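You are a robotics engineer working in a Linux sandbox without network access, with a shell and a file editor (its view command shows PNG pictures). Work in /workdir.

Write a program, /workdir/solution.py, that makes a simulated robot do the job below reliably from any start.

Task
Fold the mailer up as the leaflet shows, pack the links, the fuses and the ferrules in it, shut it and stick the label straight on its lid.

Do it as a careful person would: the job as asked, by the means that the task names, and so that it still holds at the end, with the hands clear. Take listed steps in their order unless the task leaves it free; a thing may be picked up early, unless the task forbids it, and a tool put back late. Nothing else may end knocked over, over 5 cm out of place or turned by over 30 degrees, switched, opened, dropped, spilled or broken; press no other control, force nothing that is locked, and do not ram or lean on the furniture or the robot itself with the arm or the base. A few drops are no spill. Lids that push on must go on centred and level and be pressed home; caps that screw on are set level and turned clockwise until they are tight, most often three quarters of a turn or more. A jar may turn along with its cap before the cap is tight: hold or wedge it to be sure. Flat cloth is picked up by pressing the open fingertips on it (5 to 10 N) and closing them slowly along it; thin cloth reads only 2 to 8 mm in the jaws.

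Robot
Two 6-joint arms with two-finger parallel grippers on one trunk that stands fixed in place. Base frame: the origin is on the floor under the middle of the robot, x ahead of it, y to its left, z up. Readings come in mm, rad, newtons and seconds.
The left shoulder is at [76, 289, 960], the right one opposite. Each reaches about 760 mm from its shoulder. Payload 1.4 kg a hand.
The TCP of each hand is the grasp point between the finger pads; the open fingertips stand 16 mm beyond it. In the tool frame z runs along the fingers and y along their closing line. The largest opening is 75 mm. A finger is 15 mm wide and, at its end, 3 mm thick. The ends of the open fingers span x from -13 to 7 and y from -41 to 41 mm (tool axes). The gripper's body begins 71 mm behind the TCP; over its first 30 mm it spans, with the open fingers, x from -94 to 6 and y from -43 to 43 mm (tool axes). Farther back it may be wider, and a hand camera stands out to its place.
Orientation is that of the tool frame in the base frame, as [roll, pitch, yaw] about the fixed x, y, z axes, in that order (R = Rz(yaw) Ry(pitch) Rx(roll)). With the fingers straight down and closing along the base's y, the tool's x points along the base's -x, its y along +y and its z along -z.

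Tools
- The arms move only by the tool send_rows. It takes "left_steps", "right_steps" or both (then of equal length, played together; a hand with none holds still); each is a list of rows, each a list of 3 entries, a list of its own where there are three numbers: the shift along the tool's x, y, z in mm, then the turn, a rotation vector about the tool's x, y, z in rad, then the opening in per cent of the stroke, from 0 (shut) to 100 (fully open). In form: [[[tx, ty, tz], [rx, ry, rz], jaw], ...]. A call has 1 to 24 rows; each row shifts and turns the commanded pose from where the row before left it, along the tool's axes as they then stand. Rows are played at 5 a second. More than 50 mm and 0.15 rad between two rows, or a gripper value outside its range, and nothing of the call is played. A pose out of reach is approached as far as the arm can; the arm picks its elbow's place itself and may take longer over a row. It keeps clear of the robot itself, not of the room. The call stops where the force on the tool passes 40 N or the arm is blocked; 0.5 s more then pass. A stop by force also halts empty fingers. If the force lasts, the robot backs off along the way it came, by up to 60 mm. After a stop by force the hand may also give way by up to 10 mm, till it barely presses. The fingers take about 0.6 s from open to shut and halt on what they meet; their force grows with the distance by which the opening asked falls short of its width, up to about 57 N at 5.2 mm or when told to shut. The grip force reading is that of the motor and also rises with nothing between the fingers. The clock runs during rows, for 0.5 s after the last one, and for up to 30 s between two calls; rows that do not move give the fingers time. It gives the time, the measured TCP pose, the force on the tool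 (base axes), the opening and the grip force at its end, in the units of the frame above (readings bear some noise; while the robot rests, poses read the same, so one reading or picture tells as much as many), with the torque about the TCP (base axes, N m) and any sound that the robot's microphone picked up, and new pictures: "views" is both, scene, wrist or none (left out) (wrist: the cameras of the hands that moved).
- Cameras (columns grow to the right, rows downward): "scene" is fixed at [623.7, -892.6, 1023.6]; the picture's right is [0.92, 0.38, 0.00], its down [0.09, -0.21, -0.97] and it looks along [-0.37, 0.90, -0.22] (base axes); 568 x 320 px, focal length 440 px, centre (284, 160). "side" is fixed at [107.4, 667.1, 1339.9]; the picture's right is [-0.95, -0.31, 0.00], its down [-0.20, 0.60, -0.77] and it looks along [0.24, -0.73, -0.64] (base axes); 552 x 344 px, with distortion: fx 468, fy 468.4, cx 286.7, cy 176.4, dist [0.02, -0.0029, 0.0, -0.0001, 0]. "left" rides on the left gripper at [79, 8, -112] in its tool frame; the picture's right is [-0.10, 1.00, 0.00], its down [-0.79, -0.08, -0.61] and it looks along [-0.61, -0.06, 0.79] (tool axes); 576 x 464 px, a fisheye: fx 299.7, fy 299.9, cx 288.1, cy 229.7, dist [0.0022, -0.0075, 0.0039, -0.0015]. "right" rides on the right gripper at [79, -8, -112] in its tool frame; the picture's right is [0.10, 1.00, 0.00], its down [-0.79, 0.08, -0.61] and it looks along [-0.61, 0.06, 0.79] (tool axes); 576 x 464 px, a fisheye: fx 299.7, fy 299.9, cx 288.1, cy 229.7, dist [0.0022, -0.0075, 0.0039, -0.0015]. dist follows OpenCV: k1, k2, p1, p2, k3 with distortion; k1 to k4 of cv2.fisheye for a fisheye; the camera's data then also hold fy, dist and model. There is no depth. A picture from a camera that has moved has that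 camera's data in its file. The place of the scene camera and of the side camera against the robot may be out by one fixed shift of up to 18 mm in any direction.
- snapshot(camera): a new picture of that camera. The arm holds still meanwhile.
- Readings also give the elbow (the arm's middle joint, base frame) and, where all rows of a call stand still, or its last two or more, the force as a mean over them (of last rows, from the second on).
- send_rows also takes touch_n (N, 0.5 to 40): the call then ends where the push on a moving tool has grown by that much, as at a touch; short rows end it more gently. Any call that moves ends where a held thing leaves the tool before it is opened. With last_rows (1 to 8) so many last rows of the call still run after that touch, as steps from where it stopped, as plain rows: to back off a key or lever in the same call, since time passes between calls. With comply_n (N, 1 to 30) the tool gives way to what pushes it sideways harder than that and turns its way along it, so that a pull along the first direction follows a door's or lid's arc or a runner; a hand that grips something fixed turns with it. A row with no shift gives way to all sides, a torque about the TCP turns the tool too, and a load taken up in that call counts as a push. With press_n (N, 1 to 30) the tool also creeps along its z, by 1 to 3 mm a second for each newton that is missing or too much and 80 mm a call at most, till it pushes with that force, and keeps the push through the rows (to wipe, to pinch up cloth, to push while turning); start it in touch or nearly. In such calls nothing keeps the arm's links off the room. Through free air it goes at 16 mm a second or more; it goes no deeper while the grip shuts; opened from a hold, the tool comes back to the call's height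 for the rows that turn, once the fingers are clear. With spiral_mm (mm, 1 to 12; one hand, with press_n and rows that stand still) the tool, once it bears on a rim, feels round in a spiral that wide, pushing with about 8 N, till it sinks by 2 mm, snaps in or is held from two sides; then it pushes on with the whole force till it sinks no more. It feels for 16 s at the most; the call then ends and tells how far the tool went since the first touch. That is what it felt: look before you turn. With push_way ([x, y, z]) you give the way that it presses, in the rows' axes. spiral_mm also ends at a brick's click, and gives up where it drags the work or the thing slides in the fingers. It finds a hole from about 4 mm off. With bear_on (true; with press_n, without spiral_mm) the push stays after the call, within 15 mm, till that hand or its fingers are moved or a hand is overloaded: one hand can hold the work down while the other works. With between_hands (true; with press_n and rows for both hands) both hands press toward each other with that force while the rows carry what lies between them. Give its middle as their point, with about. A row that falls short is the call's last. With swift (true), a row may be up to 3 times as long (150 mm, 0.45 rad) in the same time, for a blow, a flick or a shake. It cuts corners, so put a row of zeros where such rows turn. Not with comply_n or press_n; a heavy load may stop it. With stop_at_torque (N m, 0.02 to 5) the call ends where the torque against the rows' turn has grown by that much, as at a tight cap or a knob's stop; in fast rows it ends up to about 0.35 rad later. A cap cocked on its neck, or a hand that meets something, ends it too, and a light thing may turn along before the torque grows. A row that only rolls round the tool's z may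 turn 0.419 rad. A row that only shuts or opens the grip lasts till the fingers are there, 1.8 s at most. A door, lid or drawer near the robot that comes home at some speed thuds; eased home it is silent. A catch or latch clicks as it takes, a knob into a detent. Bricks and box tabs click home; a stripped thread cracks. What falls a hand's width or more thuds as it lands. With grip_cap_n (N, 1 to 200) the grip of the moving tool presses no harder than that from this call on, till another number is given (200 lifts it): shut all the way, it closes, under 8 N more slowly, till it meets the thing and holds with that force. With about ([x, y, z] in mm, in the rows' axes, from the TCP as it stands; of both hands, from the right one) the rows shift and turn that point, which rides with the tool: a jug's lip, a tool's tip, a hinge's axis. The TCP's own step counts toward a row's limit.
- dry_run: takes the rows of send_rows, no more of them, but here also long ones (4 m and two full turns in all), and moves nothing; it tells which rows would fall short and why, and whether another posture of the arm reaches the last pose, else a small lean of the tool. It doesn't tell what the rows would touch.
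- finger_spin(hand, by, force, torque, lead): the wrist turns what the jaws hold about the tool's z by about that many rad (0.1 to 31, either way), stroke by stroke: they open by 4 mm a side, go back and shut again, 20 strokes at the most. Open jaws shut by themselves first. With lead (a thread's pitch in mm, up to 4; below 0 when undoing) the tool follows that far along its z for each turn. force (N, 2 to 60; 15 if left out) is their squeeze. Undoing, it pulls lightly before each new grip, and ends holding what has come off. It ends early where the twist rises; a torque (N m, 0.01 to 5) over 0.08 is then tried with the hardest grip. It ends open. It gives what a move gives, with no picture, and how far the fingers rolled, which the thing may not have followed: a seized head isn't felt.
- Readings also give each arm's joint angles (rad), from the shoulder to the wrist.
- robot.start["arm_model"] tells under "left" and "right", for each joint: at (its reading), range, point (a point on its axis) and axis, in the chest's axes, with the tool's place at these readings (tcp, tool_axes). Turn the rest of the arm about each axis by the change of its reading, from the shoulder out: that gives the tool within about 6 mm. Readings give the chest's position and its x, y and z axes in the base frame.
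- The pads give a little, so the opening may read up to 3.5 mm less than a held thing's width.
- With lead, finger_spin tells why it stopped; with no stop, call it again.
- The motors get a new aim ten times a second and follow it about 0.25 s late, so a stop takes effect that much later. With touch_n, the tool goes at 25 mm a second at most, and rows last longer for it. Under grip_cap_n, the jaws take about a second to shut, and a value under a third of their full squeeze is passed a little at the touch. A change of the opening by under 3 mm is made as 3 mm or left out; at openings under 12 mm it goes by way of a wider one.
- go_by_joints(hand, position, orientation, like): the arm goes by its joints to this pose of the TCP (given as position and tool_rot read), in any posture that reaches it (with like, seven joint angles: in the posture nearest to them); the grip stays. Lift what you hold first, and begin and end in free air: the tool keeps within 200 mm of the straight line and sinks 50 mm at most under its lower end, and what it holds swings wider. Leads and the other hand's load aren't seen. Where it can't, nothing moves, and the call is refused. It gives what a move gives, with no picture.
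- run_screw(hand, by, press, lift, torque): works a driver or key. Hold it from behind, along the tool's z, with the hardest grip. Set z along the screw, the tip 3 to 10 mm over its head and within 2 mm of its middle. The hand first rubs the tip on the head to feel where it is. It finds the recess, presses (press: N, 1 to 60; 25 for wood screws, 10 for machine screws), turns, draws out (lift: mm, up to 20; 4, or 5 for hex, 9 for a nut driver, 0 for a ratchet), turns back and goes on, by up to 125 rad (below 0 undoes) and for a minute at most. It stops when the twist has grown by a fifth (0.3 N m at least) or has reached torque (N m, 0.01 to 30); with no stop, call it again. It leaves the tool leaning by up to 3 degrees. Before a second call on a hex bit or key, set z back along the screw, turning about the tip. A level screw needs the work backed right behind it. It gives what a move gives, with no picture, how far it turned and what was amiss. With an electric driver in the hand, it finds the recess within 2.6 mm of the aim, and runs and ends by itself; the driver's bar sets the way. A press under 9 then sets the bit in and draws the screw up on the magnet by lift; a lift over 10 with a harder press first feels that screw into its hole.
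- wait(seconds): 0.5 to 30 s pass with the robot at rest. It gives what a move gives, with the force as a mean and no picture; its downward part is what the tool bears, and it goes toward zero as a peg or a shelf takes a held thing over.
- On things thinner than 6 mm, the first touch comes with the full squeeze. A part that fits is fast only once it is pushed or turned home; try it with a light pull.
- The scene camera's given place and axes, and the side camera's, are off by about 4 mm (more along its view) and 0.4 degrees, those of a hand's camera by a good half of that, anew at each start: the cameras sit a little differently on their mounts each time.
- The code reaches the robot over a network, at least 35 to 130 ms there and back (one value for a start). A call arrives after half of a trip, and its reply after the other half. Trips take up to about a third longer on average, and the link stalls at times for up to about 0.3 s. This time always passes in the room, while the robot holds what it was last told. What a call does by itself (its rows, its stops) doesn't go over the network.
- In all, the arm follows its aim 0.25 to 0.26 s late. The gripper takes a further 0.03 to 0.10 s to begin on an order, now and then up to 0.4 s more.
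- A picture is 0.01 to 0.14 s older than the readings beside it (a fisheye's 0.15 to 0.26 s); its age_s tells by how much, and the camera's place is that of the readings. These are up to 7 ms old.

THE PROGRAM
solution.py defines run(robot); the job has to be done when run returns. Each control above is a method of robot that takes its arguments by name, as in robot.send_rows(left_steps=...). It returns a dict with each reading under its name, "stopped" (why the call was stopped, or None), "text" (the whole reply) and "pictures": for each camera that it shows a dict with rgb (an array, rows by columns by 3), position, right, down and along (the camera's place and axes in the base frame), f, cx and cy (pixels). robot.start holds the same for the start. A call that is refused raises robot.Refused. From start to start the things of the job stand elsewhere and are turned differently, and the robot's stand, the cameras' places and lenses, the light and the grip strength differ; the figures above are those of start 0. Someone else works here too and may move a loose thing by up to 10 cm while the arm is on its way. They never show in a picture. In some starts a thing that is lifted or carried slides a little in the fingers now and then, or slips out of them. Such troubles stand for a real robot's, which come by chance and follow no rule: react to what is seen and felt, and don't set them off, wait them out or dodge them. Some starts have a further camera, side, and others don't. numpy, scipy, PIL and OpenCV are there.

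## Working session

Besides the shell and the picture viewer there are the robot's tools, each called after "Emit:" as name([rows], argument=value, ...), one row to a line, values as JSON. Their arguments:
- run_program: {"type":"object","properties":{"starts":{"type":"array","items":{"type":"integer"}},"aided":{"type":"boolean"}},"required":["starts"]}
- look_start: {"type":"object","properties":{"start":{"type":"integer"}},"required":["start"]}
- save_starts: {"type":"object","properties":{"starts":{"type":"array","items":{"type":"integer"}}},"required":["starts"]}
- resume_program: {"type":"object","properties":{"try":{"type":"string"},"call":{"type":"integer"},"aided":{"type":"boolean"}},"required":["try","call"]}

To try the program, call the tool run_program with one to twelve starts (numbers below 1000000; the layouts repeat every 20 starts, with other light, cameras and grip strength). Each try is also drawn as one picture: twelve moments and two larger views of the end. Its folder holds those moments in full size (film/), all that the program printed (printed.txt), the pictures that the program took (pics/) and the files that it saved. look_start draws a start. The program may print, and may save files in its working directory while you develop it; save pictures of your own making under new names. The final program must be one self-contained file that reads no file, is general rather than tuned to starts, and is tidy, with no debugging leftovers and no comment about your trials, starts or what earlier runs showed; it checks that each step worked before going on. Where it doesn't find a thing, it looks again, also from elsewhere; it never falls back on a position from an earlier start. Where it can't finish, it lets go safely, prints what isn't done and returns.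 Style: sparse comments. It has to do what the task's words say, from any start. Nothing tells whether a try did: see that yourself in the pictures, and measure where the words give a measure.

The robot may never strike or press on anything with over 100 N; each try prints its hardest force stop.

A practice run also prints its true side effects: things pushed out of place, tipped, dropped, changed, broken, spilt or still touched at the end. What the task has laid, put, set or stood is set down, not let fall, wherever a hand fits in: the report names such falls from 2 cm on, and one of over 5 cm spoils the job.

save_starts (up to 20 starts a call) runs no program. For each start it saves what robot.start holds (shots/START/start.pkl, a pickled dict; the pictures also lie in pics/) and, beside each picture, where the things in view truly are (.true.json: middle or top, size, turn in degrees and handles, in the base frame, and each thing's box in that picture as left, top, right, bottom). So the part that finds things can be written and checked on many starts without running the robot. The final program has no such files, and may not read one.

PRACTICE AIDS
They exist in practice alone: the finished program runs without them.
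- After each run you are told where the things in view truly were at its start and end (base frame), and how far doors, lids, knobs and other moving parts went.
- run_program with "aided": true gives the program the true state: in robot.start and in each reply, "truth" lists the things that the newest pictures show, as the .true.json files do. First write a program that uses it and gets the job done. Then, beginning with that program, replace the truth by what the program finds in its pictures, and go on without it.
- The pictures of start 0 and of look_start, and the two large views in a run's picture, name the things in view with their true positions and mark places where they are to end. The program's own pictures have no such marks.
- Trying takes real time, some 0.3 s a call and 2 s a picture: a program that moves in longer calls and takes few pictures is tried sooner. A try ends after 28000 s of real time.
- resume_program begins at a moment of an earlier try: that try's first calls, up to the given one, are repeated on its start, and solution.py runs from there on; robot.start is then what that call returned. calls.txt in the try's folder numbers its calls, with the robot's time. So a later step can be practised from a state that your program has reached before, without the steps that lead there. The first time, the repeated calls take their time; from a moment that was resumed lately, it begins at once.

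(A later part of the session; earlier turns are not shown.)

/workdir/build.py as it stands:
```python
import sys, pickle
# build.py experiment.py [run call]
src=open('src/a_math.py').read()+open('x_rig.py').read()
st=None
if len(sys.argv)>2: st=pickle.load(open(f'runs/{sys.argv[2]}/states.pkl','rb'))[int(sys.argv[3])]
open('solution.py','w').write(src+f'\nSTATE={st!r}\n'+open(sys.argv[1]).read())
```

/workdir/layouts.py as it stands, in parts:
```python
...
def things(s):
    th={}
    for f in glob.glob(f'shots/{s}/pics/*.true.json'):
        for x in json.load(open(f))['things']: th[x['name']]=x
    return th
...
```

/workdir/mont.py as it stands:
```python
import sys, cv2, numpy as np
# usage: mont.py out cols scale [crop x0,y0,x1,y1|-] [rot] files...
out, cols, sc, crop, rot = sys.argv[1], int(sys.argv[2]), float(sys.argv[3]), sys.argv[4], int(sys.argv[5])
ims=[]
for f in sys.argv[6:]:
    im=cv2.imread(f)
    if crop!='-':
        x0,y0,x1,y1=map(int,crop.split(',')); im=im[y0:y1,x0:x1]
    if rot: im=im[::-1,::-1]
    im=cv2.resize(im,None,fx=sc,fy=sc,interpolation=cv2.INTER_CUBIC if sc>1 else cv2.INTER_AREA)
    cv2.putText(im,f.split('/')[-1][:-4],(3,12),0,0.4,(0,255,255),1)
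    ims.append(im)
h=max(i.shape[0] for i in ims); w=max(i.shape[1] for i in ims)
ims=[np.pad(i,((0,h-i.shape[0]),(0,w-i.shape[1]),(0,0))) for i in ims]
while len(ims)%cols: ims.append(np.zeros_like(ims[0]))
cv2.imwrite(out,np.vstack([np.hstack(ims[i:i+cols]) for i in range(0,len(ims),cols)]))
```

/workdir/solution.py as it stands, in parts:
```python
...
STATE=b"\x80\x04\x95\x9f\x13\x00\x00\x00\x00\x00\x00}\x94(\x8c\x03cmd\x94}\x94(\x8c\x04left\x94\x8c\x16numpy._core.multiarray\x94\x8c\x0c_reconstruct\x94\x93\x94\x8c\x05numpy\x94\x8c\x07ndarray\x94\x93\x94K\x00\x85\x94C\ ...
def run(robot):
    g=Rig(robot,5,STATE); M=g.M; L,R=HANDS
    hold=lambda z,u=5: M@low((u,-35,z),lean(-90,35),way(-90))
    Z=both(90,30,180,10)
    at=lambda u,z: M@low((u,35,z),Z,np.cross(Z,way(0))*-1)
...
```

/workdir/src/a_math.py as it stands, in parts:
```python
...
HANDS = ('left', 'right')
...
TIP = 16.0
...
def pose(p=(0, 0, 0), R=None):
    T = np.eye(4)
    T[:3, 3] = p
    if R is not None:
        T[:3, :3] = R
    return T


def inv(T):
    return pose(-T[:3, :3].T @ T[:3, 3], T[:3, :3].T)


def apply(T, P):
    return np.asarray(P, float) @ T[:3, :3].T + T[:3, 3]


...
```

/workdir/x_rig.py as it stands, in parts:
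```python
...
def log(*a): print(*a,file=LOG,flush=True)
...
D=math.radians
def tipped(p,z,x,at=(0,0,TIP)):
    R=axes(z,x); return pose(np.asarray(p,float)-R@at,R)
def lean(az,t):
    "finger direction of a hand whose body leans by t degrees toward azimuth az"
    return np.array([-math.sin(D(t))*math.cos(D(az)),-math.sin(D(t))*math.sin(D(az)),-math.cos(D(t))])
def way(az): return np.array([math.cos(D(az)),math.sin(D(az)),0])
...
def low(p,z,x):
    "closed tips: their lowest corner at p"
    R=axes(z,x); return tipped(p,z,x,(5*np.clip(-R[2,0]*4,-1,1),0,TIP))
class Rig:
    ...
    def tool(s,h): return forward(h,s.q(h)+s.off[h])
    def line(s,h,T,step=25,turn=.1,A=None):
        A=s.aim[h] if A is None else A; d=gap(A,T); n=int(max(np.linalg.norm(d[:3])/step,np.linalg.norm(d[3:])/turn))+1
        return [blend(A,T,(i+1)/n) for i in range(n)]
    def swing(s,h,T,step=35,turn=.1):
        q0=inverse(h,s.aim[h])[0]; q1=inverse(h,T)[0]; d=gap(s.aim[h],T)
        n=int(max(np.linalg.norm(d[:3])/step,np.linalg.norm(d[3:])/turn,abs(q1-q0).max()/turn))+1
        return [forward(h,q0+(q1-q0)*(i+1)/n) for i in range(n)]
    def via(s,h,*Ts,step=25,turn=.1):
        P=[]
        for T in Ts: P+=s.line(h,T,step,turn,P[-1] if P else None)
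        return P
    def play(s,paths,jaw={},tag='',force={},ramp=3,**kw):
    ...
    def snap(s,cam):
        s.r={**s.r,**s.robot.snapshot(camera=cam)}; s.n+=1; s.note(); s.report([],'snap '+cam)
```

View /workdir/v/a.png

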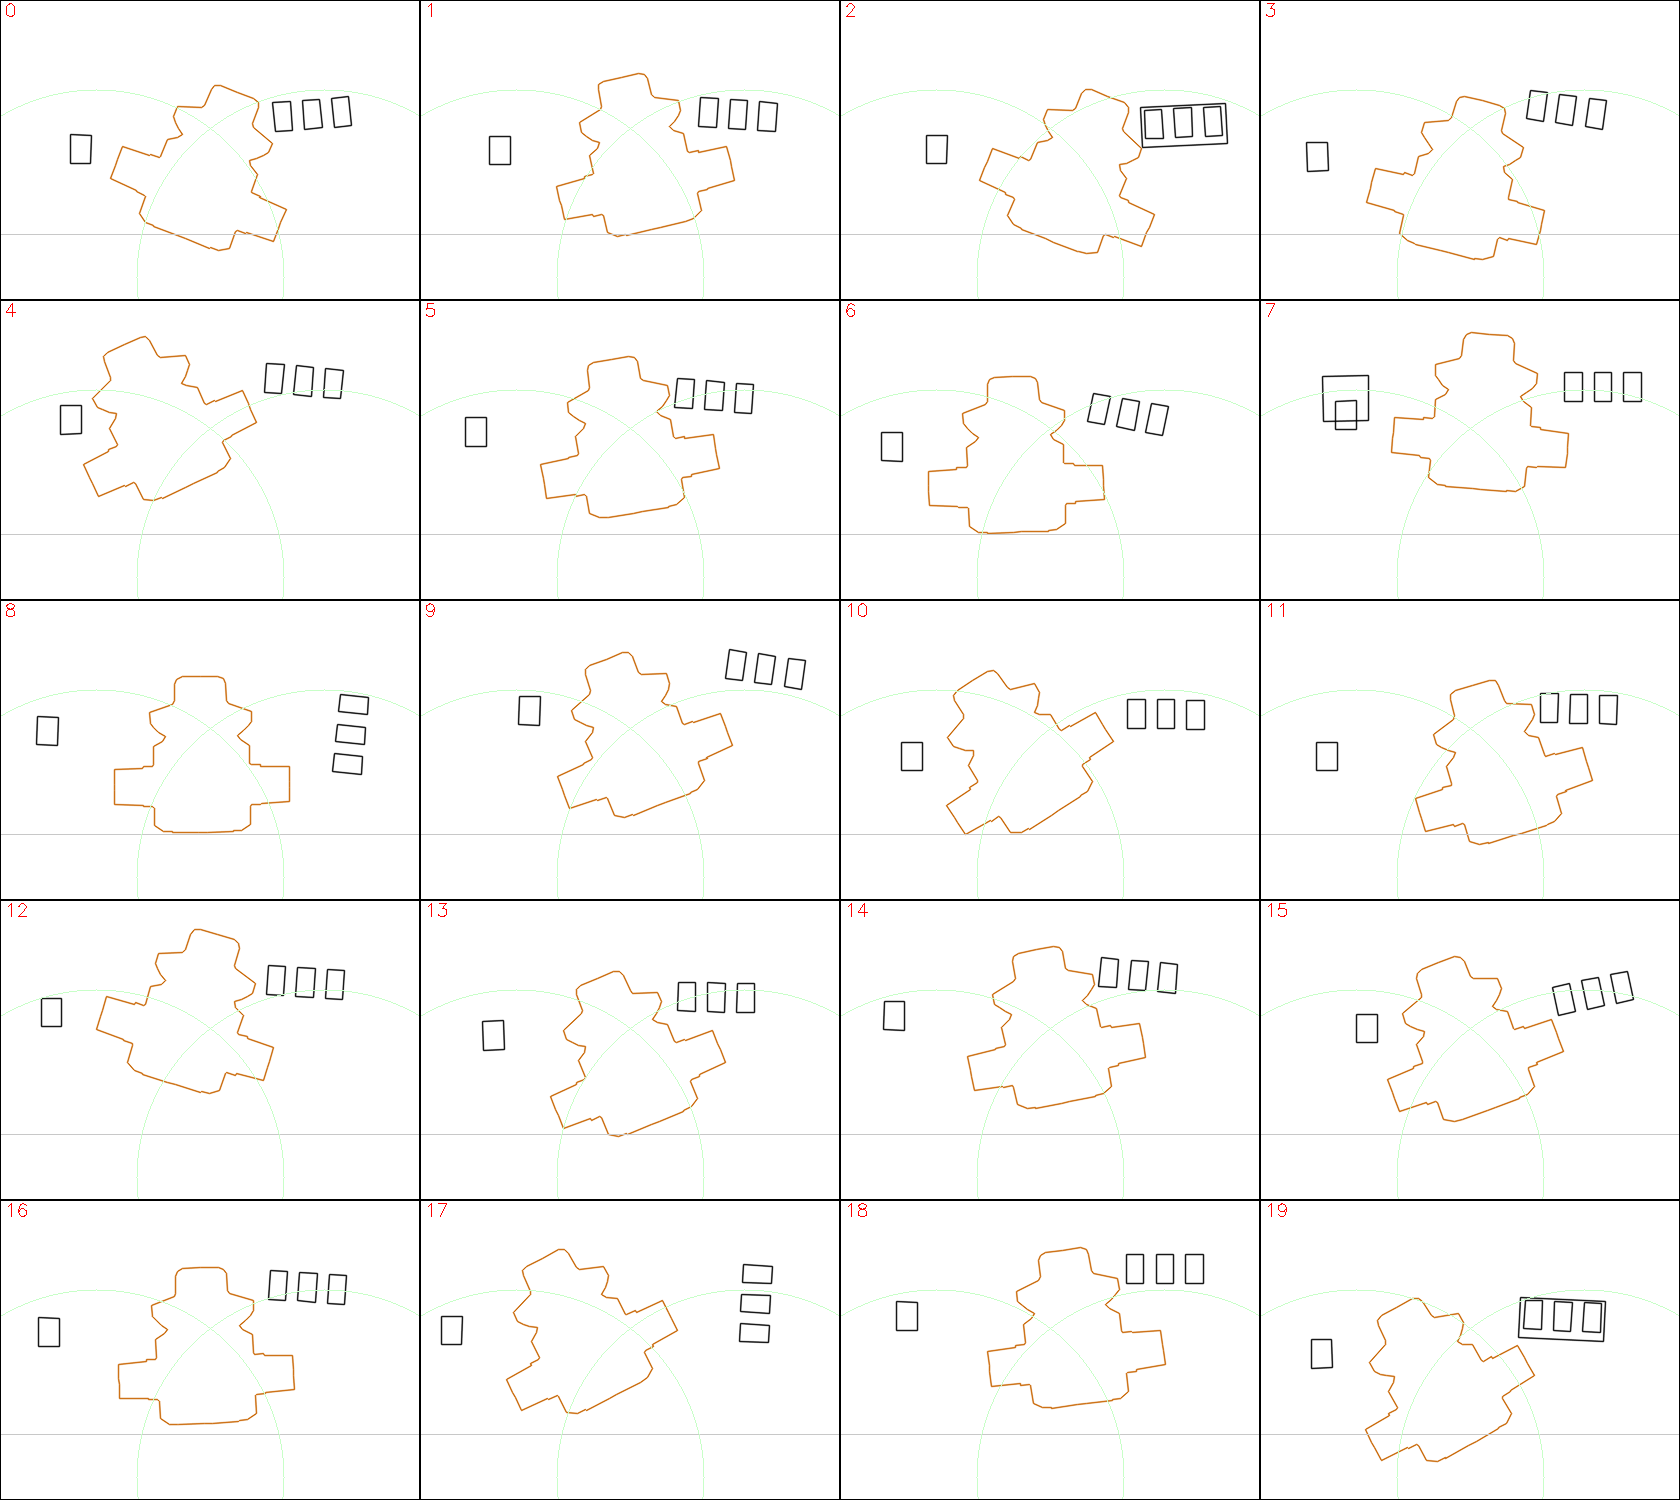

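```bash
cd /workdir && cat > e2.py <<'E'
def run(robot):
    g=Rig(robot,16,STATE); M=g.M; L,R=HANDS
    tip=lambda h: apply(inv(M)@g.tool(h),(0,0,TIP))
    hold=lambda z: M@low((20,-10,z),lean(-90,30),way(180))
    def P(v,z,t,cam,w=0):
        T=tipped((25,v,z),lean(90,t),way(cam)); y=T[:3,1]*np.sign(T[1,1])
        return M@pose(-y*w/2)@T
    if STATE is None:
        g.play({L:g.swing(L,P(240,60,12,180)),R:g.swing(R,hold(50))},jaw={L:0,R:0},tag='go')
        g.play({R:g.via(R,hold(10),step=10)+g.line(R,hold(-1),3,A=hold(10))},tag='land')
        g.play({R:[hold(0)]*3},force={R:(0,0,-10)},tag='press',views='wrist')
    for name,t,cam,w,half in (('A',12,180,0,2),('B',30,180,0,2),('C',0,180,0,2),('E',15,180,50,0),('D',0,270,0,6)):
      for push in (8,16):
        at=lambda v,z: P(v+half,z,t,cam,w)
        g.play({L:g.via(L,at(238,25),at(238,6),step=10)},jaw={L:w},tag=name+' over')
        g.play({L:g.via(L,at(238,-4),step=2.5)},tag='land')
        z0=(inv(at(238,0))@g.tool(L))[:3,3]; z0=(at(238,0)[:3,:3]@z0)[2]; log('z0',z0)
        g.play({L:g.via(L,at(238,z0),at(230-push,z0),step=2.5)},tag='slide',views='wrist')
        g.play({L:g.via(L,at(230-push,z0+6),step=1)+g.line(L,at(230-push,z0+20),2,A=at(230-push,z0+6))},tag='lift',views='wrist')
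        a=[round(x['now']) for x in g.r['truth'] if x['name'] in ('mailer left outer wall','mailer left wall top','mailer left inner wall')]
        print(name,push,round(z0,1),a)
        g.play({L:g.via(L,at(245,25),step=8)},tag='off'); M=g.M
E
python3 build.py e2.py
```

```text
(no output)
```

Emit:
run_program(starts=[16], aided=true)

```text
start 16: the program ran to its end; ended at 116 s after 53 calls; force stops 0; side effects: mb box is still touched; picture: runs/013_start16/film.png
truly, at the start (base frame, mm): mailer middle [324.0, 10.0, 721.0], turned -87.0 degrees; links middle [565.0, -179.0, 737.0], turned -4.0 degrees; mailer inside top [328.0, 10.0, 723.0], turned -87.0 degrees; fuses middle [560.0, -257.0, 737.0], turned -4.0 degrees; ferrules middle [554.0, -334.0, 737.0], turned -4.0 degrees; label middle [441.0, 424.0, 795.0], turned -91.0 degrees; mailer left outer wall middle [318.0, 129.0, 721.0], turned to -0.0 degrees (shut 90.0, open 0.0); mailer left wall top middle [316.0, 168.0, 721.0], turned to -0.0 degrees (shut 90.0, open 0.0); mailer left back ear middle [404.0, 117.0, 721.0], turned to 0.0 degrees (shut 90.0, open 0.0); mailer left front ear middle [233.0, 109.0, 721.0], turned to -0.0 degrees (shut 90.0, open 0.0); mailer left inner wall middle [314.0, 206.0, 721.0], turned to -0.0 degrees (shut 90.0, open 0.0); mailer back wall middle [411.0, 15.0, 721.0], turned to -0.0 degrees (shut 90.0, open 0.0); mailer front wall middle [237.0, 6.0, 721.0], turned to 0.0 degrees (shut 90.0, open 0.0); mailer left lid wing middle [491.0, 117.0, 721.0], turned to 0.0 degrees (shut 90.0, open 0.0); mailer lid middle [496.0, 19.0, 721.0], turned to -0.0 degrees (shut 90.0, open 0.0); mailer right outer wall middle [330.0, -109.0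, 721.0], turned to -0.0 degrees (shut 90.0, open 0.0)
truly, at the end (base frame, mm): mailer middle [324.0, 8.0, 721.0], turned -87.0 degrees; links middle [565.0, -179.0, 737.0], turned -4.0 degrees; mailer inside top [328.0, 9.0, 723.0], turned -87.0 degrees; fuses middle [560.0, -257.0, 737.0], turned -4.0 degrees; ferrules middle [554.0, -334.0, 737.0], turned -4.0 degrees; label middle [441.0, 424.0, 795.0], turned -91.0 degrees; mailer left inner wall middle [315.0, 204.0, 723.0], turned to 0.9 degrees (shut 90.0, open 0.0); mailer back wall middle [412.0, 13.0, 721.0], turned to 0.0 degrees (shut 90.0, open 0.0); mailer left wall top middle [317.0, 166.0, 722.0], turned to 0.7 degrees (shut 90.0, open 0.0); mailer right outer wall middle [330.0, -110.0, 722.0], turned to 0.0 degrees (shut 90.0, open 0.0); mailer front wall middle [238.0, 4.0, 722.0], turned to 0.0 degrees (shut 90.0, open 0.0); mailer right back ear middle [415.0, -90.0, 722.0], turned to 0.0 degrees (shut 90.0, open 0.0); mailer right front ear middle [244.0, -98.0, 722.0], turned to 0.0 degrees (shut 90.0, open 0.0); mailer left outer wall middle [319.0, 127.0, 722.0], turned to 0.0 degrees (shut 90.0, open 0.0); mailer left back ear middle [405.0, 115.0, 722.0], turned to 0.0 degrees (shut 90.0, open 0.0); mailer right wall top middle [332.0, -149.0, 722.0], turned to -0.0 degrees (shut 90.0, open 0.0)
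truly, parts that move: mailer left outer wall turns from 90 (shut) to 0 (open) degrees: -0 at the start, -0 to 4.5 on the way, 0 at the end; mailer left wall top turns from 90 (shut) to 0 (open) degrees: -0 at the start, -0 to 4.3 on the way, 0.7 at the end; mailer left back ear turns from 90 (shut) to 0 (open) degrees: 0 at the start, 0 to 0 on the way, 0 at the end; mailer left front ear turns from 90 (shut) to 0 (open) degrees: -0 at the start, -0 to -0 on the way, -0 at the end; mailer left inner wall turns from 90 (shut) to 0 (open) degrees: -0 at the start, -0 to 4.1 on the way, 0.9 at the end; mailer back wall turns from 90 (shut) to 0 (open) degrees: -0 at the start, -0 to -0 on the way, 0 at the end; mailer front wall turns from 90 (shut) to 0 (open) degrees: 0 at the start, 0 to 0 on the way, 0 at the end; mailer left lid wing turns from 90 (shut) to 0 (open) degrees: 0 at the start, 0 to 0 on the way, 0 at the end
A 8 -3.1 [3, 3, 4]
A 16 -3.1 [4, 4, 3]
B 8 -1.5 [1, 1, 0]
B 16 -3.2 [3, 4, 2]
C 8 -3.1 [3, 3, 4]
C 16 -3.1 [4, 4, 4]
E 8 -2.3 [2, 3, 4]
E 16 -2.7 [3, 4, 4]
D 8 -2.9 [2, 2, 4]
D 16 -3.2 [2, 3, 3]
```

```bash
cd /workdir
cat > e2.py <<'E'
def run(robot):
    g=Rig(robot,16,STATE); M=g.M; L,R=HANDS
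    def P(v,z,t): return M@tipped((0,v,z),lean(90,t),way(180))
    def ang(tag):
        d={x['name']:x.get('now') for x in g.r['truth']}
        print(tag,g.r.get('clock'),[d.get('mailer left '+n) for n in ('outer wall','wall top','inner wall')],np.array(g.r['left_force']),g.things['mailer']['tilt'])
    at=lambda v,z: P(v+2,z,8)
    g.play({L:g.via(L,at(240,25),at(240,6),step=10)},tag=' over')
    g.play({L:g.via(L,at(240,-4),step=2.5)},tag='land')
    z0=(inv(at(240,0))@g.tool(L))[:3,3]; z0=(at(240,0)[:3,:3]@z0)[2]
    g.play({L:g.via(L,at(240,z0),at(220,z0),step=2.5)},tag='slide')
    g.play({L:g.via(L,at(220,z0+6),step=1)+g.line(L,at(220,z0+20),2,A=at(220,z0+6))},tag='lift',views='wrist'); ang('lift')
    arc=lambda a,r,t,off=0: P(83+r*math.cos(D(a))+off*math.sin(D(a)),r*math.sin(D(a))-off*math.cos(D(a)),t)
    g.play({L:[arc(a,143,8+(a-8)*.7) for a in np.linspace(10,50,12)]},tag='50',views='both'); ang('50')
    g.play({L:g.via(L,P(230,70,40),step=10)},tag='off',views='both'); ang('off')
    g.play({L:g.via(L,P(230,15,55),P(160,15,55),step=12)},tag='under',views='both'); ang('under')
    for A in (70,90,110,125):
        g.play({L:[arc(a,58,55,4) for a in np.linspace(30 if A==70 else A-45,A,10)]},tag=str(A),views='both'); ang(A)
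        if A==90: 
            g.r=robot.wait(seconds=15); g.n+=1; g.snap(L); ang('held')
        g.play({L:g.via(L,arc(max(A-55,25),58,55,4),step=10)},tag='off',views='both'); ang('off')
        if A in (90,125): 
            g.r=robot.wait(seconds=20); g.n+=1; g.snap(L); ang('waited')
E
python3 build.py e2.py 013_start16 3; head -12 runs/013_start16/log.txt
```

```text
1 go l tip [ 24.4 243.1  57. ] err [-0.5  3.1 -3. ] F [ 0.  -0.2  1.2] w 0.0 r tip [19.6 -8.1 50.3] err [-0.4  1.9  0.3] F [-1.7 -0.4  1.7] w 0.0 
       [324.0, 10.0, 721.0] -87.0 0 {}
2 land r tip [17.1 -8.2  4.9] err [-2.8  1.7  5.8] F [-2.6 -2.1  5.6] w 0.0 
       [324.0, 10.0, 721.0] -87.0 0 {}
3 press r tip [16.8 -9.6  3.1] err [-3.1  0.5  3.1] F [-1.9 -0.3 12.2] w 0.0 
       [324.0, 10.0, 721.0] -87.0 0 {}
4 A over l tip [ 23.  242.4   5.4] err [-2.   2.4 -0.6] F [-1.1 -0.2  0.7] w 0.0 
       [324.0, 10.0, 721.0] -87.0 0 {}
5 land l tip [ 22.7 242.1  -3.1] err [-2.2  2.1  0.9] F [-0.9  0.6  3.3] w 0.0 
       [324.0, 10.0, 721.0] -87.0 0 {}
z0 -3.100026994485067
6 slide l tip [ 22.6 236.7  -3. ] err [-2.2 12.1  0.3] F [-1.8  4.   4.7] w 0.0 
```

Emit:
resume_program(try="013_start16", call=3, aided=true)

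```text
start 16: the program ran to its end; ended at 99 s after 21 calls; force stops 0; side effects: mb box is still touched; picture: runs/014_start16/film.png
truly, at the start (base frame, mm): mailer middle [324.0, 10.0, 721.0], turned -87.0 degrees; links middle [565.0, -179.0, 737.0], turned -4.0 degrees; mailer inside top [328.0, 10.0, 723.0], turned -87.0 degrees; fuses middle [560.0, -257.0, 737.0], turned -4.0 degrees; ferrules middle [554.0, -334.0, 737.0], turned -4.0 degrees; label middle [441.0, 424.0, 795.0], turned -91.0 degrees; mailer left outer wall middle [318.0, 129.0, 721.0], turned to -0.0 degrees (shut 90.0, open 0.0); mailer left wall top middle [316.0, 168.0, 721.0], turned to -0.0 degrees (shut 90.0, open 0.0); mailer left back ear middle [404.0, 117.0, 721.0], turned to 0.0 degrees (shut 90.0, open 0.0); mailer left front ear middle [233.0, 109.0, 721.0], turned to -0.0 degrees (shut 90.0, open 0.0); mailer left inner wall middle [314.0, 206.0, 721.0], turned to -0.0 degrees (shut 90.0, open 0.0); mailer back wall middle [411.0, 15.0, 721.0], turned to -0.0 degrees (shut 90.0, open 0.0); mailer front wall middle [237.0, 6.0, 721.0], turned to 0.0 degrees (shut 90.0, open 0.0); mailer left lid wing middle [491.0, 117.0, 721.0], turned to 0.0 degrees (shut 90.0, open 0.0); mailer lid middle [496.0, 19.0, 721.0], turned to -0.0 degrees (shut 90.0, open 0.0); mailer right outer wall middle [330.0, -109.0, 721.0], turned to -0.0 degrees (shut 90.0, open 0.0)
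truly, at the end (base frame, mm): mailer middle [324.0, 10.0, 721.0], turned -87.0 degrees; links middle [565.0, -179.0, 737.0], turned -4.0 degrees; mailer inside top [328.0, 11.0, 723.0], turned -87.0 degrees; fuses middle [560.0, -257.0, 737.0], turned -4.0 degrees; ferrules middle [554.0, -334.0, 737.0], turned -4.0 degrees; label middle [441.0, 424.0, 795.0], turned -91.0 degrees; mailer left outer wall middle [318.0, 129.0, 722.0], turned to 0.7 degrees (shut 90.0, open 0.0); mailer back wall middle [411.0, 15.0, 721.0], turned to 0.0 degrees (shut 90.0, open 0.0); mailer left wall top middle [316.0, 168.0, 722.0], turned to -0.6 degrees (shut 90.0, open 0.0); mailer left inner wall middle [314.0, 206.0, 722.0], turned to -0.5 degrees (shut 90.0, open 0.0); mailer right outer wall middle [330.0, -108.0, 721.0], turned to 0.0 degrees (shut 90.0, open 0.0); mailer left front ear middle [233.0, 109.0, 721.0], turned to -0.0 degrees (shut 90.0, open 0.0); mailer front wall middle [237.0, 6.0, 721.0], turned to -0.0 degrees (shut 90.0, open 0.0); mailer left back ear middle [404.0, 117.0, 721.0], turned to 0.0 degrees (shut 90.0, open 0.0); mailer right back ear middle [414.0, -88.0, 721.0], turned to 0.0 degrees (shut 90.0, open 0.0); mailer right front ear middle [243.0, -96.0, 721.0], turned to 0.0 degrees (shut 90.0, open 0.0)
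truly, parts that move: mailer left outer wall turns from 90 (shut) to 0 (open) degrees: -0 at the start, -0 to 3.4 on the way, 0.7 at the end; mailer left wall top turns from 90 (shut) to 0 (open) degrees: -0 at the start, -0.6 to 3.1 on the way, -0.6 at the end; mailer left back ear turns from 90 (shut) to 0 (open) degrees: 0 at the start, 0 to 0 on the way, 0 at the end; mailer left front ear turns from 90 (shut) to 0 (open) degrees: -0 at the start, -0 to -0 on the way, -0 at the end; mailer left inner wall turns from 90 (shut) to 0 (open) degrees: -0 at the start, -0.5 to 2.9 on the way, -0.5 at the end; mailer back wall turns from 90 (shut) to 0 (open) degrees: -0 at the start, -0 to -0 on the way, 0 at the end; mailer front wall turns from 90 (shut) to 0 (open) degrees: 0 at the start, 0 to 0 on the way, -0 at the end; mailer left lid wing turns from 90 (shut) to 0 (open) degrees: 0 at the start, 0 to 0 on the way, 0 at the end
lift 17.3 [3.4, 3.1, 2.9] [ 0.6  2.7 -0.8] 0
50 20.3 [0.7, -0.6, -0.5] [ 2.2  0.8 -2.2] 0
off 22.3 [0.7, -0.6, -0.5] [-2.1 -1.7  0.2] 0
under 25.1 [0.7, -0.6, -0.5] [ 0.6  0.8 -0.4] 0
70 27.7 [0.7, -0.6, -0.5] [ 0.9  1.7 -1.5] 0
off 29.3 [0.7, -0.6, -0.5] [-0.8 -0.7  1.9] 0
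90 31.9 [0.7, -0.6, -0.5] [ 0.1 -0.4 -1.7] 0
held 47.4 [0.7, -0.6, -0.5] [-0.2  0.6 -1. ] 0
off 49.3 [0.7, -0.6, -0.5] [-0.6 -0.2  2.6] 0
waited 69.9 [0.7, -0.6, -0.5] [-0.8 -0.9  0.7] 0
110 72.5 [0.7, -0.6, -0.5] [-0.4  1.2  2.5] 0
off 74.3 [0.7, -0.6, -0.5] [ 0.4 -0.4 -1. ] 0
125 76.9 [0.7, -0.6, None] [-1.7  1.9  1.6] 0
off 78.7 [0.7, -0.6, -0.5] [ 1.  -1.  -2.5] 0
waited 99.3 [0.7, -0.6, -0.5] [ 0.2 -1.  -2. ] 0
```

```bash
cd /workdir && sed -i 's/arc(a,143,8+(a-8)\*.7) for a in np.linspace(10,50,12)/arc(a,135-(a-8)*.4,8+(a-8)*.7) for a in np.linspace(9,50,18)/; s/at(220,/at(215,/g' e2.py && python3 - <<'E'
s=open('/workdir/e2.py').read()
s=s.replace("ang('50')\n","ang('50')\n    if g.things['mailer left inner wall']['now']<5: return\n")
open('/workdir/e2.py','w').write(s)
E
python3 build.py e2.py 013_start16 3
```

```text
(no output)
```

Emit:
resume_program(try="013_start16", call=3, aided=true)

```text
start 16: the program ran to its end; ended at 101 s after 21 calls; force stops 0; side effects: mb box is still touched; picture: runs/015_start16/film.png
truly, at the start (base frame, mm): mailer middle [324.0, 10.0, 721.0], turned -87.0 degrees; links middle [565.0, -179.0, 737.0], turned -4.0 degrees; mailer inside top [328.0, 10.0, 723.0], turned -87.0 degrees; fuses middle [560.0, -257.0, 737.0], turned -4.0 degrees; ferrules middle [554.0, -334.0, 737.0], turned -4.0 degrees; label middle [441.0, 424.0, 795.0], turned -91.0 degrees; mailer left outer wall middle [318.0, 129.0, 721.0], turned to -0.0 degrees (shut 90.0, open 0.0); mailer left wall top middle [316.0, 168.0, 721.0], turned to -0.0 degrees (shut 90.0, open 0.0); mailer left back ear middle [404.0, 117.0, 721.0], turned to 0.0 degrees (shut 90.0, open 0.0); mailer left front ear middle [233.0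, 109.0, 721.0], turned to -0.0 degrees (shut 90.0, open 0.0); mailer left inner wall middle [314.0, 206.0, 721.0], turned to -0.0 degrees (shut 90.0, open 0.0); mailer back wall middle [411.0, 15.0, 721.0], turned to -0.0 degrees (shut 90.0, open 0.0); mailer front wall middle [237.0, 6.0, 721.0], turned to 0.0 degrees (shut 90.0, open 0.0); mailer left lid wing middle [491.0, 117.0, 721.0], turned to 0.0 degrees (shut 90.0, open 0.0); mailer lid middle [496.0, 19.0, 721.0], turned to -0.0 degrees (shut 90.0, open 0.0); mailer right outer wall middle [330.0, -109.0, 721.0], turned to -0.0 degrees (shut 90.0, open 0.0)
truly, at the end (base frame, mm): mailer middle [324.0, 10.0, 721.0], turned -87.0 degrees; links middle [565.0, -179.0, 737.0], turned -4.0 degrees; mailer inside top [328.0, 11.0, 723.0], turned -87.0 degrees; fuses middle [560.0, -257.0, 737.0], turned -4.0 degrees; ferrules middle [554.0, -334.0, 737.0], turned -4.0 degrees; label middle [441.0, 424.0, 795.0], turned -91.0 degrees; mailer left outer wall middle [318.0, 129.0, 721.0], turned to -0.0 degrees (shut 90.0, open 0.0); mailer back wall middle [411.0, 15.0, 721.0], turned to 0.0 degrees (shut 90.0, open 0.0); mailer left wall top middle [316.0, 168.0, 722.0], turned to 2.1 degrees (shut 90.0, open 0.0); mailer left inner wall middle [314.0, 204.0, 732.0], turned to 15.1 degrees (shut 90.0, open 0.0); mailer right outer wall middle [330.0, -108.0, 721.0], turned to 0.0 degrees (shut 90.0, open 0.0); mailer front wall middle [237.0, 6.0, 721.0], turned to -0.0 degrees (shut 90.0, open 0.0); mailer left front ear middle [233.0, 109.0, 721.0], turned to -0.0 degrees (shut 90.0, open 0.0); mailer left back ear middle [404.0, 117.0, 721.0], turned to 0.0 degrees (shut 90.0, open 0.0); mailer right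 back ear middle [414.0, -88.0, 721.0], turned to 0.0 degrees (shut 90.0, open 0.0); mailer right front ear middle [243.0, -96.0, 721.0], turned to 0.0 degrees (shut 90.0, open 0.0)
truly, parts that move: mailer left outer wall turns from 90 (shut) to 0 (open) degrees: -0 at the start, -0 to 2.6 on the way, -0 at the end; mailer left wall top turns from 90 (shut) to 0 (open) degrees: -0 at the start, -0 to 3.7 on the way, 2.1 at the end; mailer left back ear turns from 90 (shut) to 0 (open) degrees: 0 at the start, 0 to 0 on the way, 0 at the end; mailer left front ear turns from 90 (shut) to 0 (open) degrees: -0 at the start, -0 to -0 on the way, -0 at the end; mailer left inner wall turns from 90 (shut) to 0 (open) degrees: -0 at the start, -0 to 20.2 on the way, 15.1 at the end; mailer back wall turns from 90 (shut) to 0 (open) degrees: -0 at the start, -0 to -0 on the way, 0 at the end; mailer front wall turns from 90 (shut) to 0 (open) degrees: 0 at the start, 0 to 0 on the way, -0 at the end; mailer left lid wing turns from 90 (shut) to 0 (open) degrees: 0 at the start, 0 to 0 on the way, 0 at the end
lift 17.7 [2.6, 3.7, 3.5] [ 0.6  4.3 -2.4] 0
50 21.9 [-0.0, 2.5, 20.2] [2.3 0.8 0. ] 0
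off 24.1 [-0.0, 2.5, 20.2] [-2.1 -1.5  0.2] 0
under 26.9 [-0.0, 2.1, 15.1] [ 2.4  1.5 -1.9] 0
70 29.5 [-0.0, 2.1, 15.1] [ 0.4  1.6 -1. ] 0
off 31.0 [-0.0, 2.1, 15.1] [-0.9 -0.6  1.9] 0
90 33.7 [-0.0, 2.1, 15.1] [-0.4  0.6  0.7] 0
held 49.3 [-0.0, 2.1, 15.1] [-0.5  0.2 -1.3] 0
off 51.2 [-0.0, 2.1, 15.1] [-1.8 -0.3  2.5] 0
waited 71.7 [-0.0, 2.1, 15.1] [-0.9 -0.9  0.2] 0
110 74.4 [-0.0, 2.1, 15.1] [-0.6  0.9  1.2] 0
off 76.2 [-0.0, 2.1, 15.1] [-1.  -1.8  1.6] 0
125 78.7 [-0.0, 2.1, 15.1] [-1.6  0.9  1.9] 0
off 80.5 [-0.0, 2.1, 15.1] [-0.1 -0.6 -2.7] 0
waited 101.1 [-0.0, 2.1, 15.1] [-0.8 -0.3 -0.8] 0
```

```bash
cd /workdir && grep -v '^  ' runs/015_start16/log.txt | cut -c1-60 | head -8; cat > e2.py <<'E'
def run(robot):
    g=Rig(robot,16,STATE); M=g.M; L,R=HANDS
    def P(v,z,t): return M@tipped((0,v,z),lean(90,t),way(180))
    def ang(tag):
        d={x['name']:x.get('now') for x in g.r['truth']}
        print(tag,g.r.get('clock'),[d.get('mailer left '+n) for n in ('outer wall','wall top','inner wall')],np.array(g.r['left_force']),g.things['mailer']['tilt'])
    arc=lambda a,r,t,off=0: P(83+r*math.cos(D(a))+off*math.sin(D(a)),r*math.sin(D(a))-off*math.cos(D(a)),t)
    g.play({L:g.via(L,P(255,40,55),P(250,5,55),P(212,5,55),step=10)},tag='under',views='both'); ang('under')
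    g.play({L:[arc(a,129,55) for a in np.linspace(4,45,12)]},tag='45',views='both'); ang('45')
    g.play({L:g.via(L,P(210,60,55),P(200,10,55),step=10)},tag='off',views='both'); ang('off')
    if g.things['mailer left outer wall']['now']<5: return
    g.play({L:g.via(L,P(142,8,55),step=12)},tag='under',views='both'); ang('under')
    for A in (70,90,110,125):
        g.play({L:[arc(a,58,55,4) for a in np.linspace(15 if A==70 else A-45,A,10)]},tag=str(A),views='both'); ang(A)
        if A==90: 
            g.r=robot.wait(seconds=15); g.n+=1; g.snap(L); ang('held')
        g.play({L:g.via(L,arc(max(A-55,25),58,55,4),step=10)},tag='off',views='both'); ang('off')
        if A in (90,125): 
            g.r=robot.wait(seconds=20); g.n+=1; g.snap(L); ang('waited')
E
python3 build.py e2.py 015_start16 9
```

```text
4  over l tip [ -2.8 242.7   5.3] err [-2.7  0.7 -0.7] F [ 0
5 land l tip [ -2.7 242.3  -2.9] err [-2.6  0.3  1.1] F [-1.
6 slide l tip [ -2.9 238.4  -2.7] err [-2.8 20.   0.3] F [-2
7 lift l tip [ -2.8 237.1  14.8] err [-2.7 18.6 -2.2] F [ 0.
8 50 l tip [ -0.2 159.8  91.3] err [-0.3  0.8  0.8] F [2.3 0
9 off l tip [ -1.8 231.7  67.7] err [-1.8  1.7 -2.2] F [-2.1
10 under l tip [  0.4 158.6  16. ] err [ 0.4 -1.4  1. ] F [ 
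11 70 l tip [ -2.5 106.6  52.6] err [-2.6  0.1 -0.6] F [ 0.4
```

Emit:
resume_program(try="015_start16", call=9, aided=true)

```text
start 16: the program ran to its end; ended at 109 s after 18 calls; force stops 0; side effects: mb box is still touched; mb box left side is still touched; picture: runs/016_start16/film.png
truly, at the start (base frame, mm): mailer middle [324.0, 10.0, 721.0], turned -87.0 degrees; links middle [565.0, -179.0, 737.0], turned -4.0 degrees; mailer inside top [328.0, 10.0, 723.0], turned -87.0 degrees; fuses middle [560.0, -257.0, 737.0], turned -4.0 degrees; ferrules middle [554.0, -334.0, 737.0], turned -4.0 degrees; label middle [441.0, 424.0, 795.0], turned -91.0 degrees; mailer left outer wall middle [318.0, 129.0, 721.0], turned to -0.0 degrees (shut 90.0, open 0.0); mailer left wall top middle [316.0, 168.0, 721.0], turned to -0.0 degrees (shut 90.0, open 0.0); mailer left back ear middle [404.0, 117.0, 721.0], turned to 0.0 degrees (shut 90.0, open 0.0); mailer left front ear middle [233.0, 109.0, 721.0], turned to -0.0 degrees (shut 90.0, open 0.0); mailer left inner wall middle [314.0, 206.0, 721.0], turned to -0.0 degrees (shut 90.0, open 0.0); mailer back wall middle [411.0, 15.0, 721.0], turned to -0.0 degrees (shut 90.0, open 0.0); mailer front wall middle [237.0, 6.0, 721.0], turned to 0.0 degrees (shut 90.0, open 0.0); mailer left lid wing middle [491.0, 117.0, 721.0], turned to 0.0 degrees (shut 90.0, open 0.0); mailer lid middle [496.0, 19.0, 721.0], turned to -0.0 degrees (shut 90.0, open 0.0); mailer right outer wall middle [330.0, -109.0, 721.0], turned to -0.0 degrees (shut 90.0, open 0.0)
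truly, at the end (base frame, mm): mailer middle [325.0, 6.0, 721.0], turned -87.0 degrees; links middle [565.0, -179.0, 737.0], turned -4.0 degrees; mailer inside top [329.0, 6.0, 723.0], turned -87.0 degrees; fuses middle [560.0, -257.0, 737.0], turned -4.0 degrees; ferrules middle [554.0, -334.0, 737.0], turned -4.0 degrees; label middle [448.0, 408.0, 795.0], turned -93.0 degrees; mailer left wall top middle [319.0, 115.0, 791.0], turned to 0.8 degrees (shut 90.0, open 0.0); mailer left outer wall middle [320.0, 102.0, 755.0], turned to 69.5 degrees (shut 90.0, open 0.0); mailer left inner wall middle [318.0, 127.0, 827.0], turned to 1.6 degrees (shut 90.0, open 0.0); mailer back wall middle [412.0, 11.0, 721.0], turned to 0.0 degrees (shut 90.0, open 0.0); mailer right outer wall middle [332.0, -113.0, 722.0], turned to 0.0 degrees (shut 90.0, open 0.0); mailer left back ear middle [405.0, 113.0, 722.0], turned to 0.0 degrees (shut 90.0, open 0.0); mailer front wall middle [239.0, 1.0, 722.0], turned to 0.0 degrees (shut 90.0, open 0.0); mailer left front ear middle [234.0, 104.0, 722.0], turned to 0.0 degrees (shut 90.0, open 0.0); mailer right back ear middle [416.0, -92.0, 722.0], turned to 0.0 degrees (shut 90.0, open 0.0); mailer right front ear middle [246.0, -101.0, 722.0], turned to 0.0 degrees (shut 90.0, open 0.0)
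truly, parts that move: mailer left outer wall turns from 90 (shut) to 0 (open) degrees: -0 at the start, -0 to 118 on the way, 69.5 at the end; mailer left wall top turns from 90 (shut) to 0 (open) degrees: -0 at the start, -8.4 to 11.6 on the way, 0.8 at the end; mailer left back ear turns from 90 (shut) to 0 (open) degrees: 0 at the start, 0 to 0 on the way, 0 at the end; mailer left front ear turns from 90 (shut) to 0 (open) degrees: -0 at the start, -0 to -0 on the way, 0 at the end; mailer left inner wall turns from 90 (shut) to 0 (open) degrees: -0 at the start, -23.3 to 36.6 on the way, 1.6 at the end; mailer back wall turns from 90 (shut) to 0 (open) degrees: -0 at the start, -0 to -0 on the way, 0 at the end; mailer front wall turns from 90 (shut) to 0 (open) degrees: 0 at the start, 0 to 0 on the way, 0 at the end; mailer left lid wing turns from 90 (shut) to 0 (open) degrees: 0 at the start, 0 to 0 on the way, 0 at the end
under 27.2 [1.5, 5.9, 23.5] [0.2 0.1 2.2] 0
45 30.2 [26.0, 11.6, 36.6] [ 3.3  2.9 -2.1] 0
off 33.0 [8.5, 5.0, 21.7] [-2.8 -0.7  3.7] 0
under 34.6 [10.5, 10.3, 36.2] [-0.2 11.7 -0.2] 0
70 37.2 [66.7, -7.2, -7.5] [-0.4  4.9  3. ] 0
off 38.8 [60.3, -8.4, -23.3] [-1.   2.8  3.6] 0
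90 41.4 [84.9, -1.0, -3.2] [ 1.4  1.9 -2.7] 0
held 57.0 [85.4, -1.0, -3.2] [ 0.2  1.1 -1.1] 0
off 58.8 [50.9, -0.4, -1.0] [-2.2 -0.9  1.5] 0
waited 79.4 [50.8, -0.4, -0.9] [-2.   0.   0.4] 0
110 82.0 [104.6, 0.8, 1.6] [-0.7  2.9  0.8] 0
off 83.8 [56.3, 0.8, 1.6] [-1.6 -1.9  1.9] 0
125 86.4 [118.0, 0.8, 1.6] [-2.3  1.6  2.8] 0
off 88.2 [69.5, 0.8, 1.6] [ 1.4  0.2 -2.1] 0
waited 108.8 [69.5, 0.8, 1.6] [ 1.5 -0.4 -1.8] 0
```

```bash
cd /workdir && grep -v '^  ' runs/016_start16/log.txt | cut -c1-100 | head -30; cat > e2.py <<'E'
def run(robot):
    g=Rig(robot,16,STATE); M=g.M; L,R=HANDS
    def P(v,z,t): return M@tipped((0,v,z),lean(90,t),way(180))
    def ang(tag):
        d={x['name']:x.get('now') for x in g.r['truth']}
        print(tag,g.r.get('clock'),[d.get('mailer left '+n) for n in ('outer wall','wall top','inner wall')],np.array(g.r['left_force']),g.things['mailer']['tilt'])
    arc=lambda a,r,t,off=0: P(83+r*math.cos(D(a))+off*math.sin(D(a)),r*math.sin(D(a))-off*math.cos(D(a)),t)
    def off(A):
        g.play({L:[arc(a,58,55,4) for a in np.linspace(A,70,8)]+g.line(L,P(215,50,45),12,A=arc(70,58,55,4))},tag='off',views='both'); ang('off')
    def wait(t): g.r=robot.wait(seconds=t); g.n+=1; g.snap(L); ang('waited')
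    off(70); wait(20)
    hold=lambda z,v: M@low((20,v,z),lean(-90,35),way(180))
    g.play({R:g.via(R,hold(15,-10),hold(15,-75),hold(0,-75),step=8)},tag='move holder')
    g.play({R:[hold(0,-75)]*3},force={R:(0,0,-10)},tag='press')
    for A in (90,140,140,170):
        g.play({L:g.via(L,arc(50,58,55,4),step=12)+[arc(a,58,55-max(0,a-110)*.7,4) for a in np.linspace(55,A,16)]},tag=str(A),views='both'); ang(A)
        if g.n>27 and A==140: wait(30)
        g.play({L:[arc(a,58,55-max(0,a-110)*.7,4) for a in np.linspace(A,70,12)]+g.line(L,P(215,50,45),12,A=arc(70,58,55,4))},tag='off',views='both'); ang('off')
    wait(30)
E
python3 build.py e2.py 016_start16 25; cat runs/016_start16/calls.txt | tail -4 | cut -c1-100
```

```text
10 under l tip [  5.3 212.4  11.2] err [5.  0.3 6.3] F [0.2 0.1 2.2] w 0.0  the left forearm leant o
11 45 l tip [ -1.  176.9  87.1] err [-1.1  2.5 -3.9] F [ 3.3  2.9 -2.1] w 0.0 
12 off l tip [ -1.  200.9  11.5] err [-0.9  0.9  1.5] F [-2.8 -0.7  3.7] w 0.0  the left forearm lea
13 under l tip [ -2.  157.9   0.8] err [-1.4 12.4 -6.6] F [-0.2 11.7 -0.2] w 0.0  the left forearm l
14 70 l tip [ -0.3 114.8  54.9] err [0.3 4.  1.9] F [-0.4  4.9  3. ] w 0.0 
15 off l tip [ -2.3 139.8  29. ] err [-1.4 -1.1  7.6] F [-1.   2.8  3.6] w 0.0 
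16 90 l tip [-4.  93.3 55.7] err [-3.2  2.2 -2.1] F [ 1.4  1.9 -2.7] w 0.0 
18 snap left  taken
19 off l tip [ -1.4 137.1  28.9] err [-0.6  0.2 -1. ] F [-2.2 -0.9  1.5] w 0.0 
21 snap left  taken
22 110 l tip [-6.2 73.  53. ] err [-5.3  1.9 -2.8] F [-0.7  2.9  0.8] w 0.0 
23 off l tip [ -1.7 124.2  43.1] err [-1.   0.6 -2. ] F [-1.6 -1.9  1.9] w 0.0 
24 125 l tip [-1.7 58.9 49.9] err [-0.9  1.8  0.1] F [-2.3  1.6  2.8] w 0.0 
25 off l tip [  1.5 112.1  52.3] err [ 2.2  1.4 -0.8] F [ 1.4  0.2 -2.1] w 0.0 
27 snap left  taken
24 86.4 s send_rows
25 88.2 s send_rows
26 108.8 s wait
27 108.8 s snapshot
```

```bash
cd /workdir && grep -o 'the left forearm.*' runs/016_start16/log.txt; sed -i 's/g.n>27 and A==140/g.n>34 and A==140/' e2.py; python3 build.py e2.py 016_start16 25
```

```text
the left forearm leant on something, up to 31 N
the left forearm leant on something, up to 4 N
the left forearm leant on something, up to 5 N
```

Emit:
resume_program(try="016_start16", call=25, aided=true)

```text
start 16: the program ran to its end; ended at 219 s after 17 calls; force stops 0; side effects: mb box is still touched; picture: runs/017_start16/film.png
truly, at the start (base frame, mm): mailer middle [324.0, 10.0, 721.0], turned -87.0 degrees; links middle [565.0, -179.0, 737.0], turned -4.0 degrees; mailer inside top [328.0, 10.0, 723.0], turned -87.0 degrees; fuses middle [560.0, -257.0, 737.0], turned -4.0 degrees; ferrules middle [554.0, -334.0, 737.0], turned -4.0 degrees; label middle [441.0, 424.0, 795.0], turned -91.0 degrees; mailer left outer wall middle [318.0, 129.0, 721.0], turned to -0.0 degrees (shut 90.0, open 0.0); mailer left wall top middle [316.0, 168.0, 721.0], turned to -0.0 degrees (shut 90.0, open 0.0); mailer left back ear middle [404.0, 117.0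, 721.0], turned to 0.0 degrees (shut 90.0, open 0.0); mailer left front ear middle [233.0, 109.0, 721.0], turned to -0.0 degrees (shut 90.0, open 0.0); mailer left inner wall middle [314.0, 206.0, 721.0], turned to -0.0 degrees (shut 90.0, open 0.0); mailer back wall middle [411.0, 15.0, 721.0], turned to -0.0 degrees (shut 90.0, open 0.0); mailer front wall middle [237.0, 6.0, 721.0], turned to 0.0 degrees (shut 90.0, open 0.0); mailer left lid wing middle [491.0, 117.0, 721.0], turned to 0.0 degrees (shut 90.0, open 0.0); mailer lid middle [496.0, 19.0, 721.0], turned to -0.0 degrees (shut 90.0, open 0.0); mailer right outer wall middle [330.0, -109.0, 721.0], turned to -0.0 degrees (shut 90.0, open 0.0)
truly, at the end (base frame, mm): mailer middle [324.0, 6.0, 721.0], turned -87.0 degrees; links middle [565.0, -179.0, 737.0], turned -4.0 degrees; mailer inside top [328.0, 6.0, 723.0], turned -87.0 degrees; fuses middle [560.0, -257.0, 737.0], turned -4.0 degrees; ferrules middle [554.0, -334.0, 737.0], turned -4.0 degrees; label middle [448.0, 408.0, 795.0], turned -93.0 degrees; mailer right outer wall middle [331.0, -113.0, 721.0], turned to 0.0 degrees (shut 90.0, open 0.0); mailer right back ear middle [415.0, -92.0, 722.0], turned to 0.0 degrees (shut 90.0, open 0.0); mailer right wall top middle [333.0, -152.0, 722.0], turned to -0.0 degrees (shut 90.0, open 0.0); mailer back wall middle [411.0, 11.0, 721.0], turned to 0.0 degrees (shut 90.0, open 0.0); mailer right front ear middle [245.0, -102.0, 722.0], turned to 0.0 degrees (shut 90.0, open 0.0); mailer right inner wall middle [335.0, -190.0, 722.0], turned to -0.0 degrees (shut 90.0, open 0.0); mailer left wall top middle [319.0, 99.0, 795.0], turned to 0.7 degrees (shut 90.0, open 0.0); mailer left inner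 wall middle [319.0, 103.0, 833.0], turned to 1.6 degrees (shut 90.0, open 0.0); mailer left outer wall middle [319.0, 94.0, 757.0], turned to 82.1 degrees (shut 90.0, open 0.0); mailer front wall middle [238.0, 1.0, 722.0], turned to -0.0 degrees (shut 90.0, open 0.0)
truly, parts that move: mailer left outer wall turns from 90 (shut) to 0 (open) degrees: -0 at the start, -0 to 142 on the way, 82.1 at the end; mailer left wall top turns from 90 (shut) to 0 (open) degrees: -0 at the start, -8.4 to 11.6 on the way, 0.7 at the end; mailer left back ear turns from 90 (shut) to 0 (open) degrees: 0 at the start, 0 to 0 on the way, 0 at the end; mailer left front ear turns from 90 (shut) to 0 (open) degrees: -0 at the start, -0 to -0 on the way, 0 at the end; mailer left inner wall turns from 90 (shut) to 0 (open) degrees: -0 at the start, -23.3 to 36.6 on the way, 1.6 at the end; mailer back wall turns from 90 (shut) to 0 (open) degrees: -0 at the start, -0 to -0 on the way, 0 at the end; mailer front wall turns from 90 (shut) to 0 (open) degrees: 0 at the start, 0 to 0 on the way, -0 at the end; mailer left lid wing turns from 90 (shut) to 0 (open) degrees: 0 at the start, 0 to 0 on the way, 0 at the end
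off 92.2 [57.0, 0.8, 1.6] [-1.5 -2.2 -0.1] 0
waited 112.8 [57.0, 0.8, 1.6] [-0.5 -0.6 -0.9] 0
90 122.6 [88.6, 0.8, 1.6] [-0.3  1.2 -2.3] 0
off 127.4 [57.0, 0.8, 1.6] [ 0.  -1.5 -1.1] 0
140 132.9 [134.6, 0.8, 1.6] [-2.5  2.3  1.1] 0
off 137.7 [67.0, 0.8, 1.6] [-0.3 -1.  -1.4] 0
140 143.1 [135.6, 0.8, 1.6] [-1.9  2.5  2.2] 0
waited 173.7 [136.4, 0.8, 1.6] [-1.2  0.1  0.5] 0
off 178.5 [80.2, 0.8, 1.6] [-1.1 -0.6 -1.5] 0
170 183.9 [142.0, 0.7, 1.6] [-2.8  6.8 15.1] 0
off 188.8 [82.1, 0.7, 1.6] [-1.8 -1.9  0.4] 0
waited 219.4 [82.1, 0.7, 1.6] [-0.7  0.1  0.1] 0
```

```bash
cd /workdir
grep -v '^  ' runs/017_start16/log.txt | cut -c1-160 | grep ' 170 '; ls runs/017_start16/pics | grep png | tr '\n' ' '
```

```text
39 170 l tip [-2.  37.  34.6] err [-2.6 10.3 20.6] F [-2.8  6.8 15.1] w 0.0 
037_left.png 037_scene.png 038_left.png 038_scene.png 041_left.png 044_left.png 044_scene.png 045_left.png 045_scene.png 046_left.png 046_scene.png 047_left.png 047_scene.png 048_left.png 048_scene.png 051_left.png 052_left.png 052_scene.png 053_left.png 053_scene.png 054_left.png 054_scene.png 057_left.png 
```

```bash
cd /workdir && P=runs/017_start16/pics; python3 mont.py v/a.png 2 1.5 - 0 $P/052_scene.png $P/053_scene.png $P/053_left.png $P/054_scene.png
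```

```text
(no output)
```

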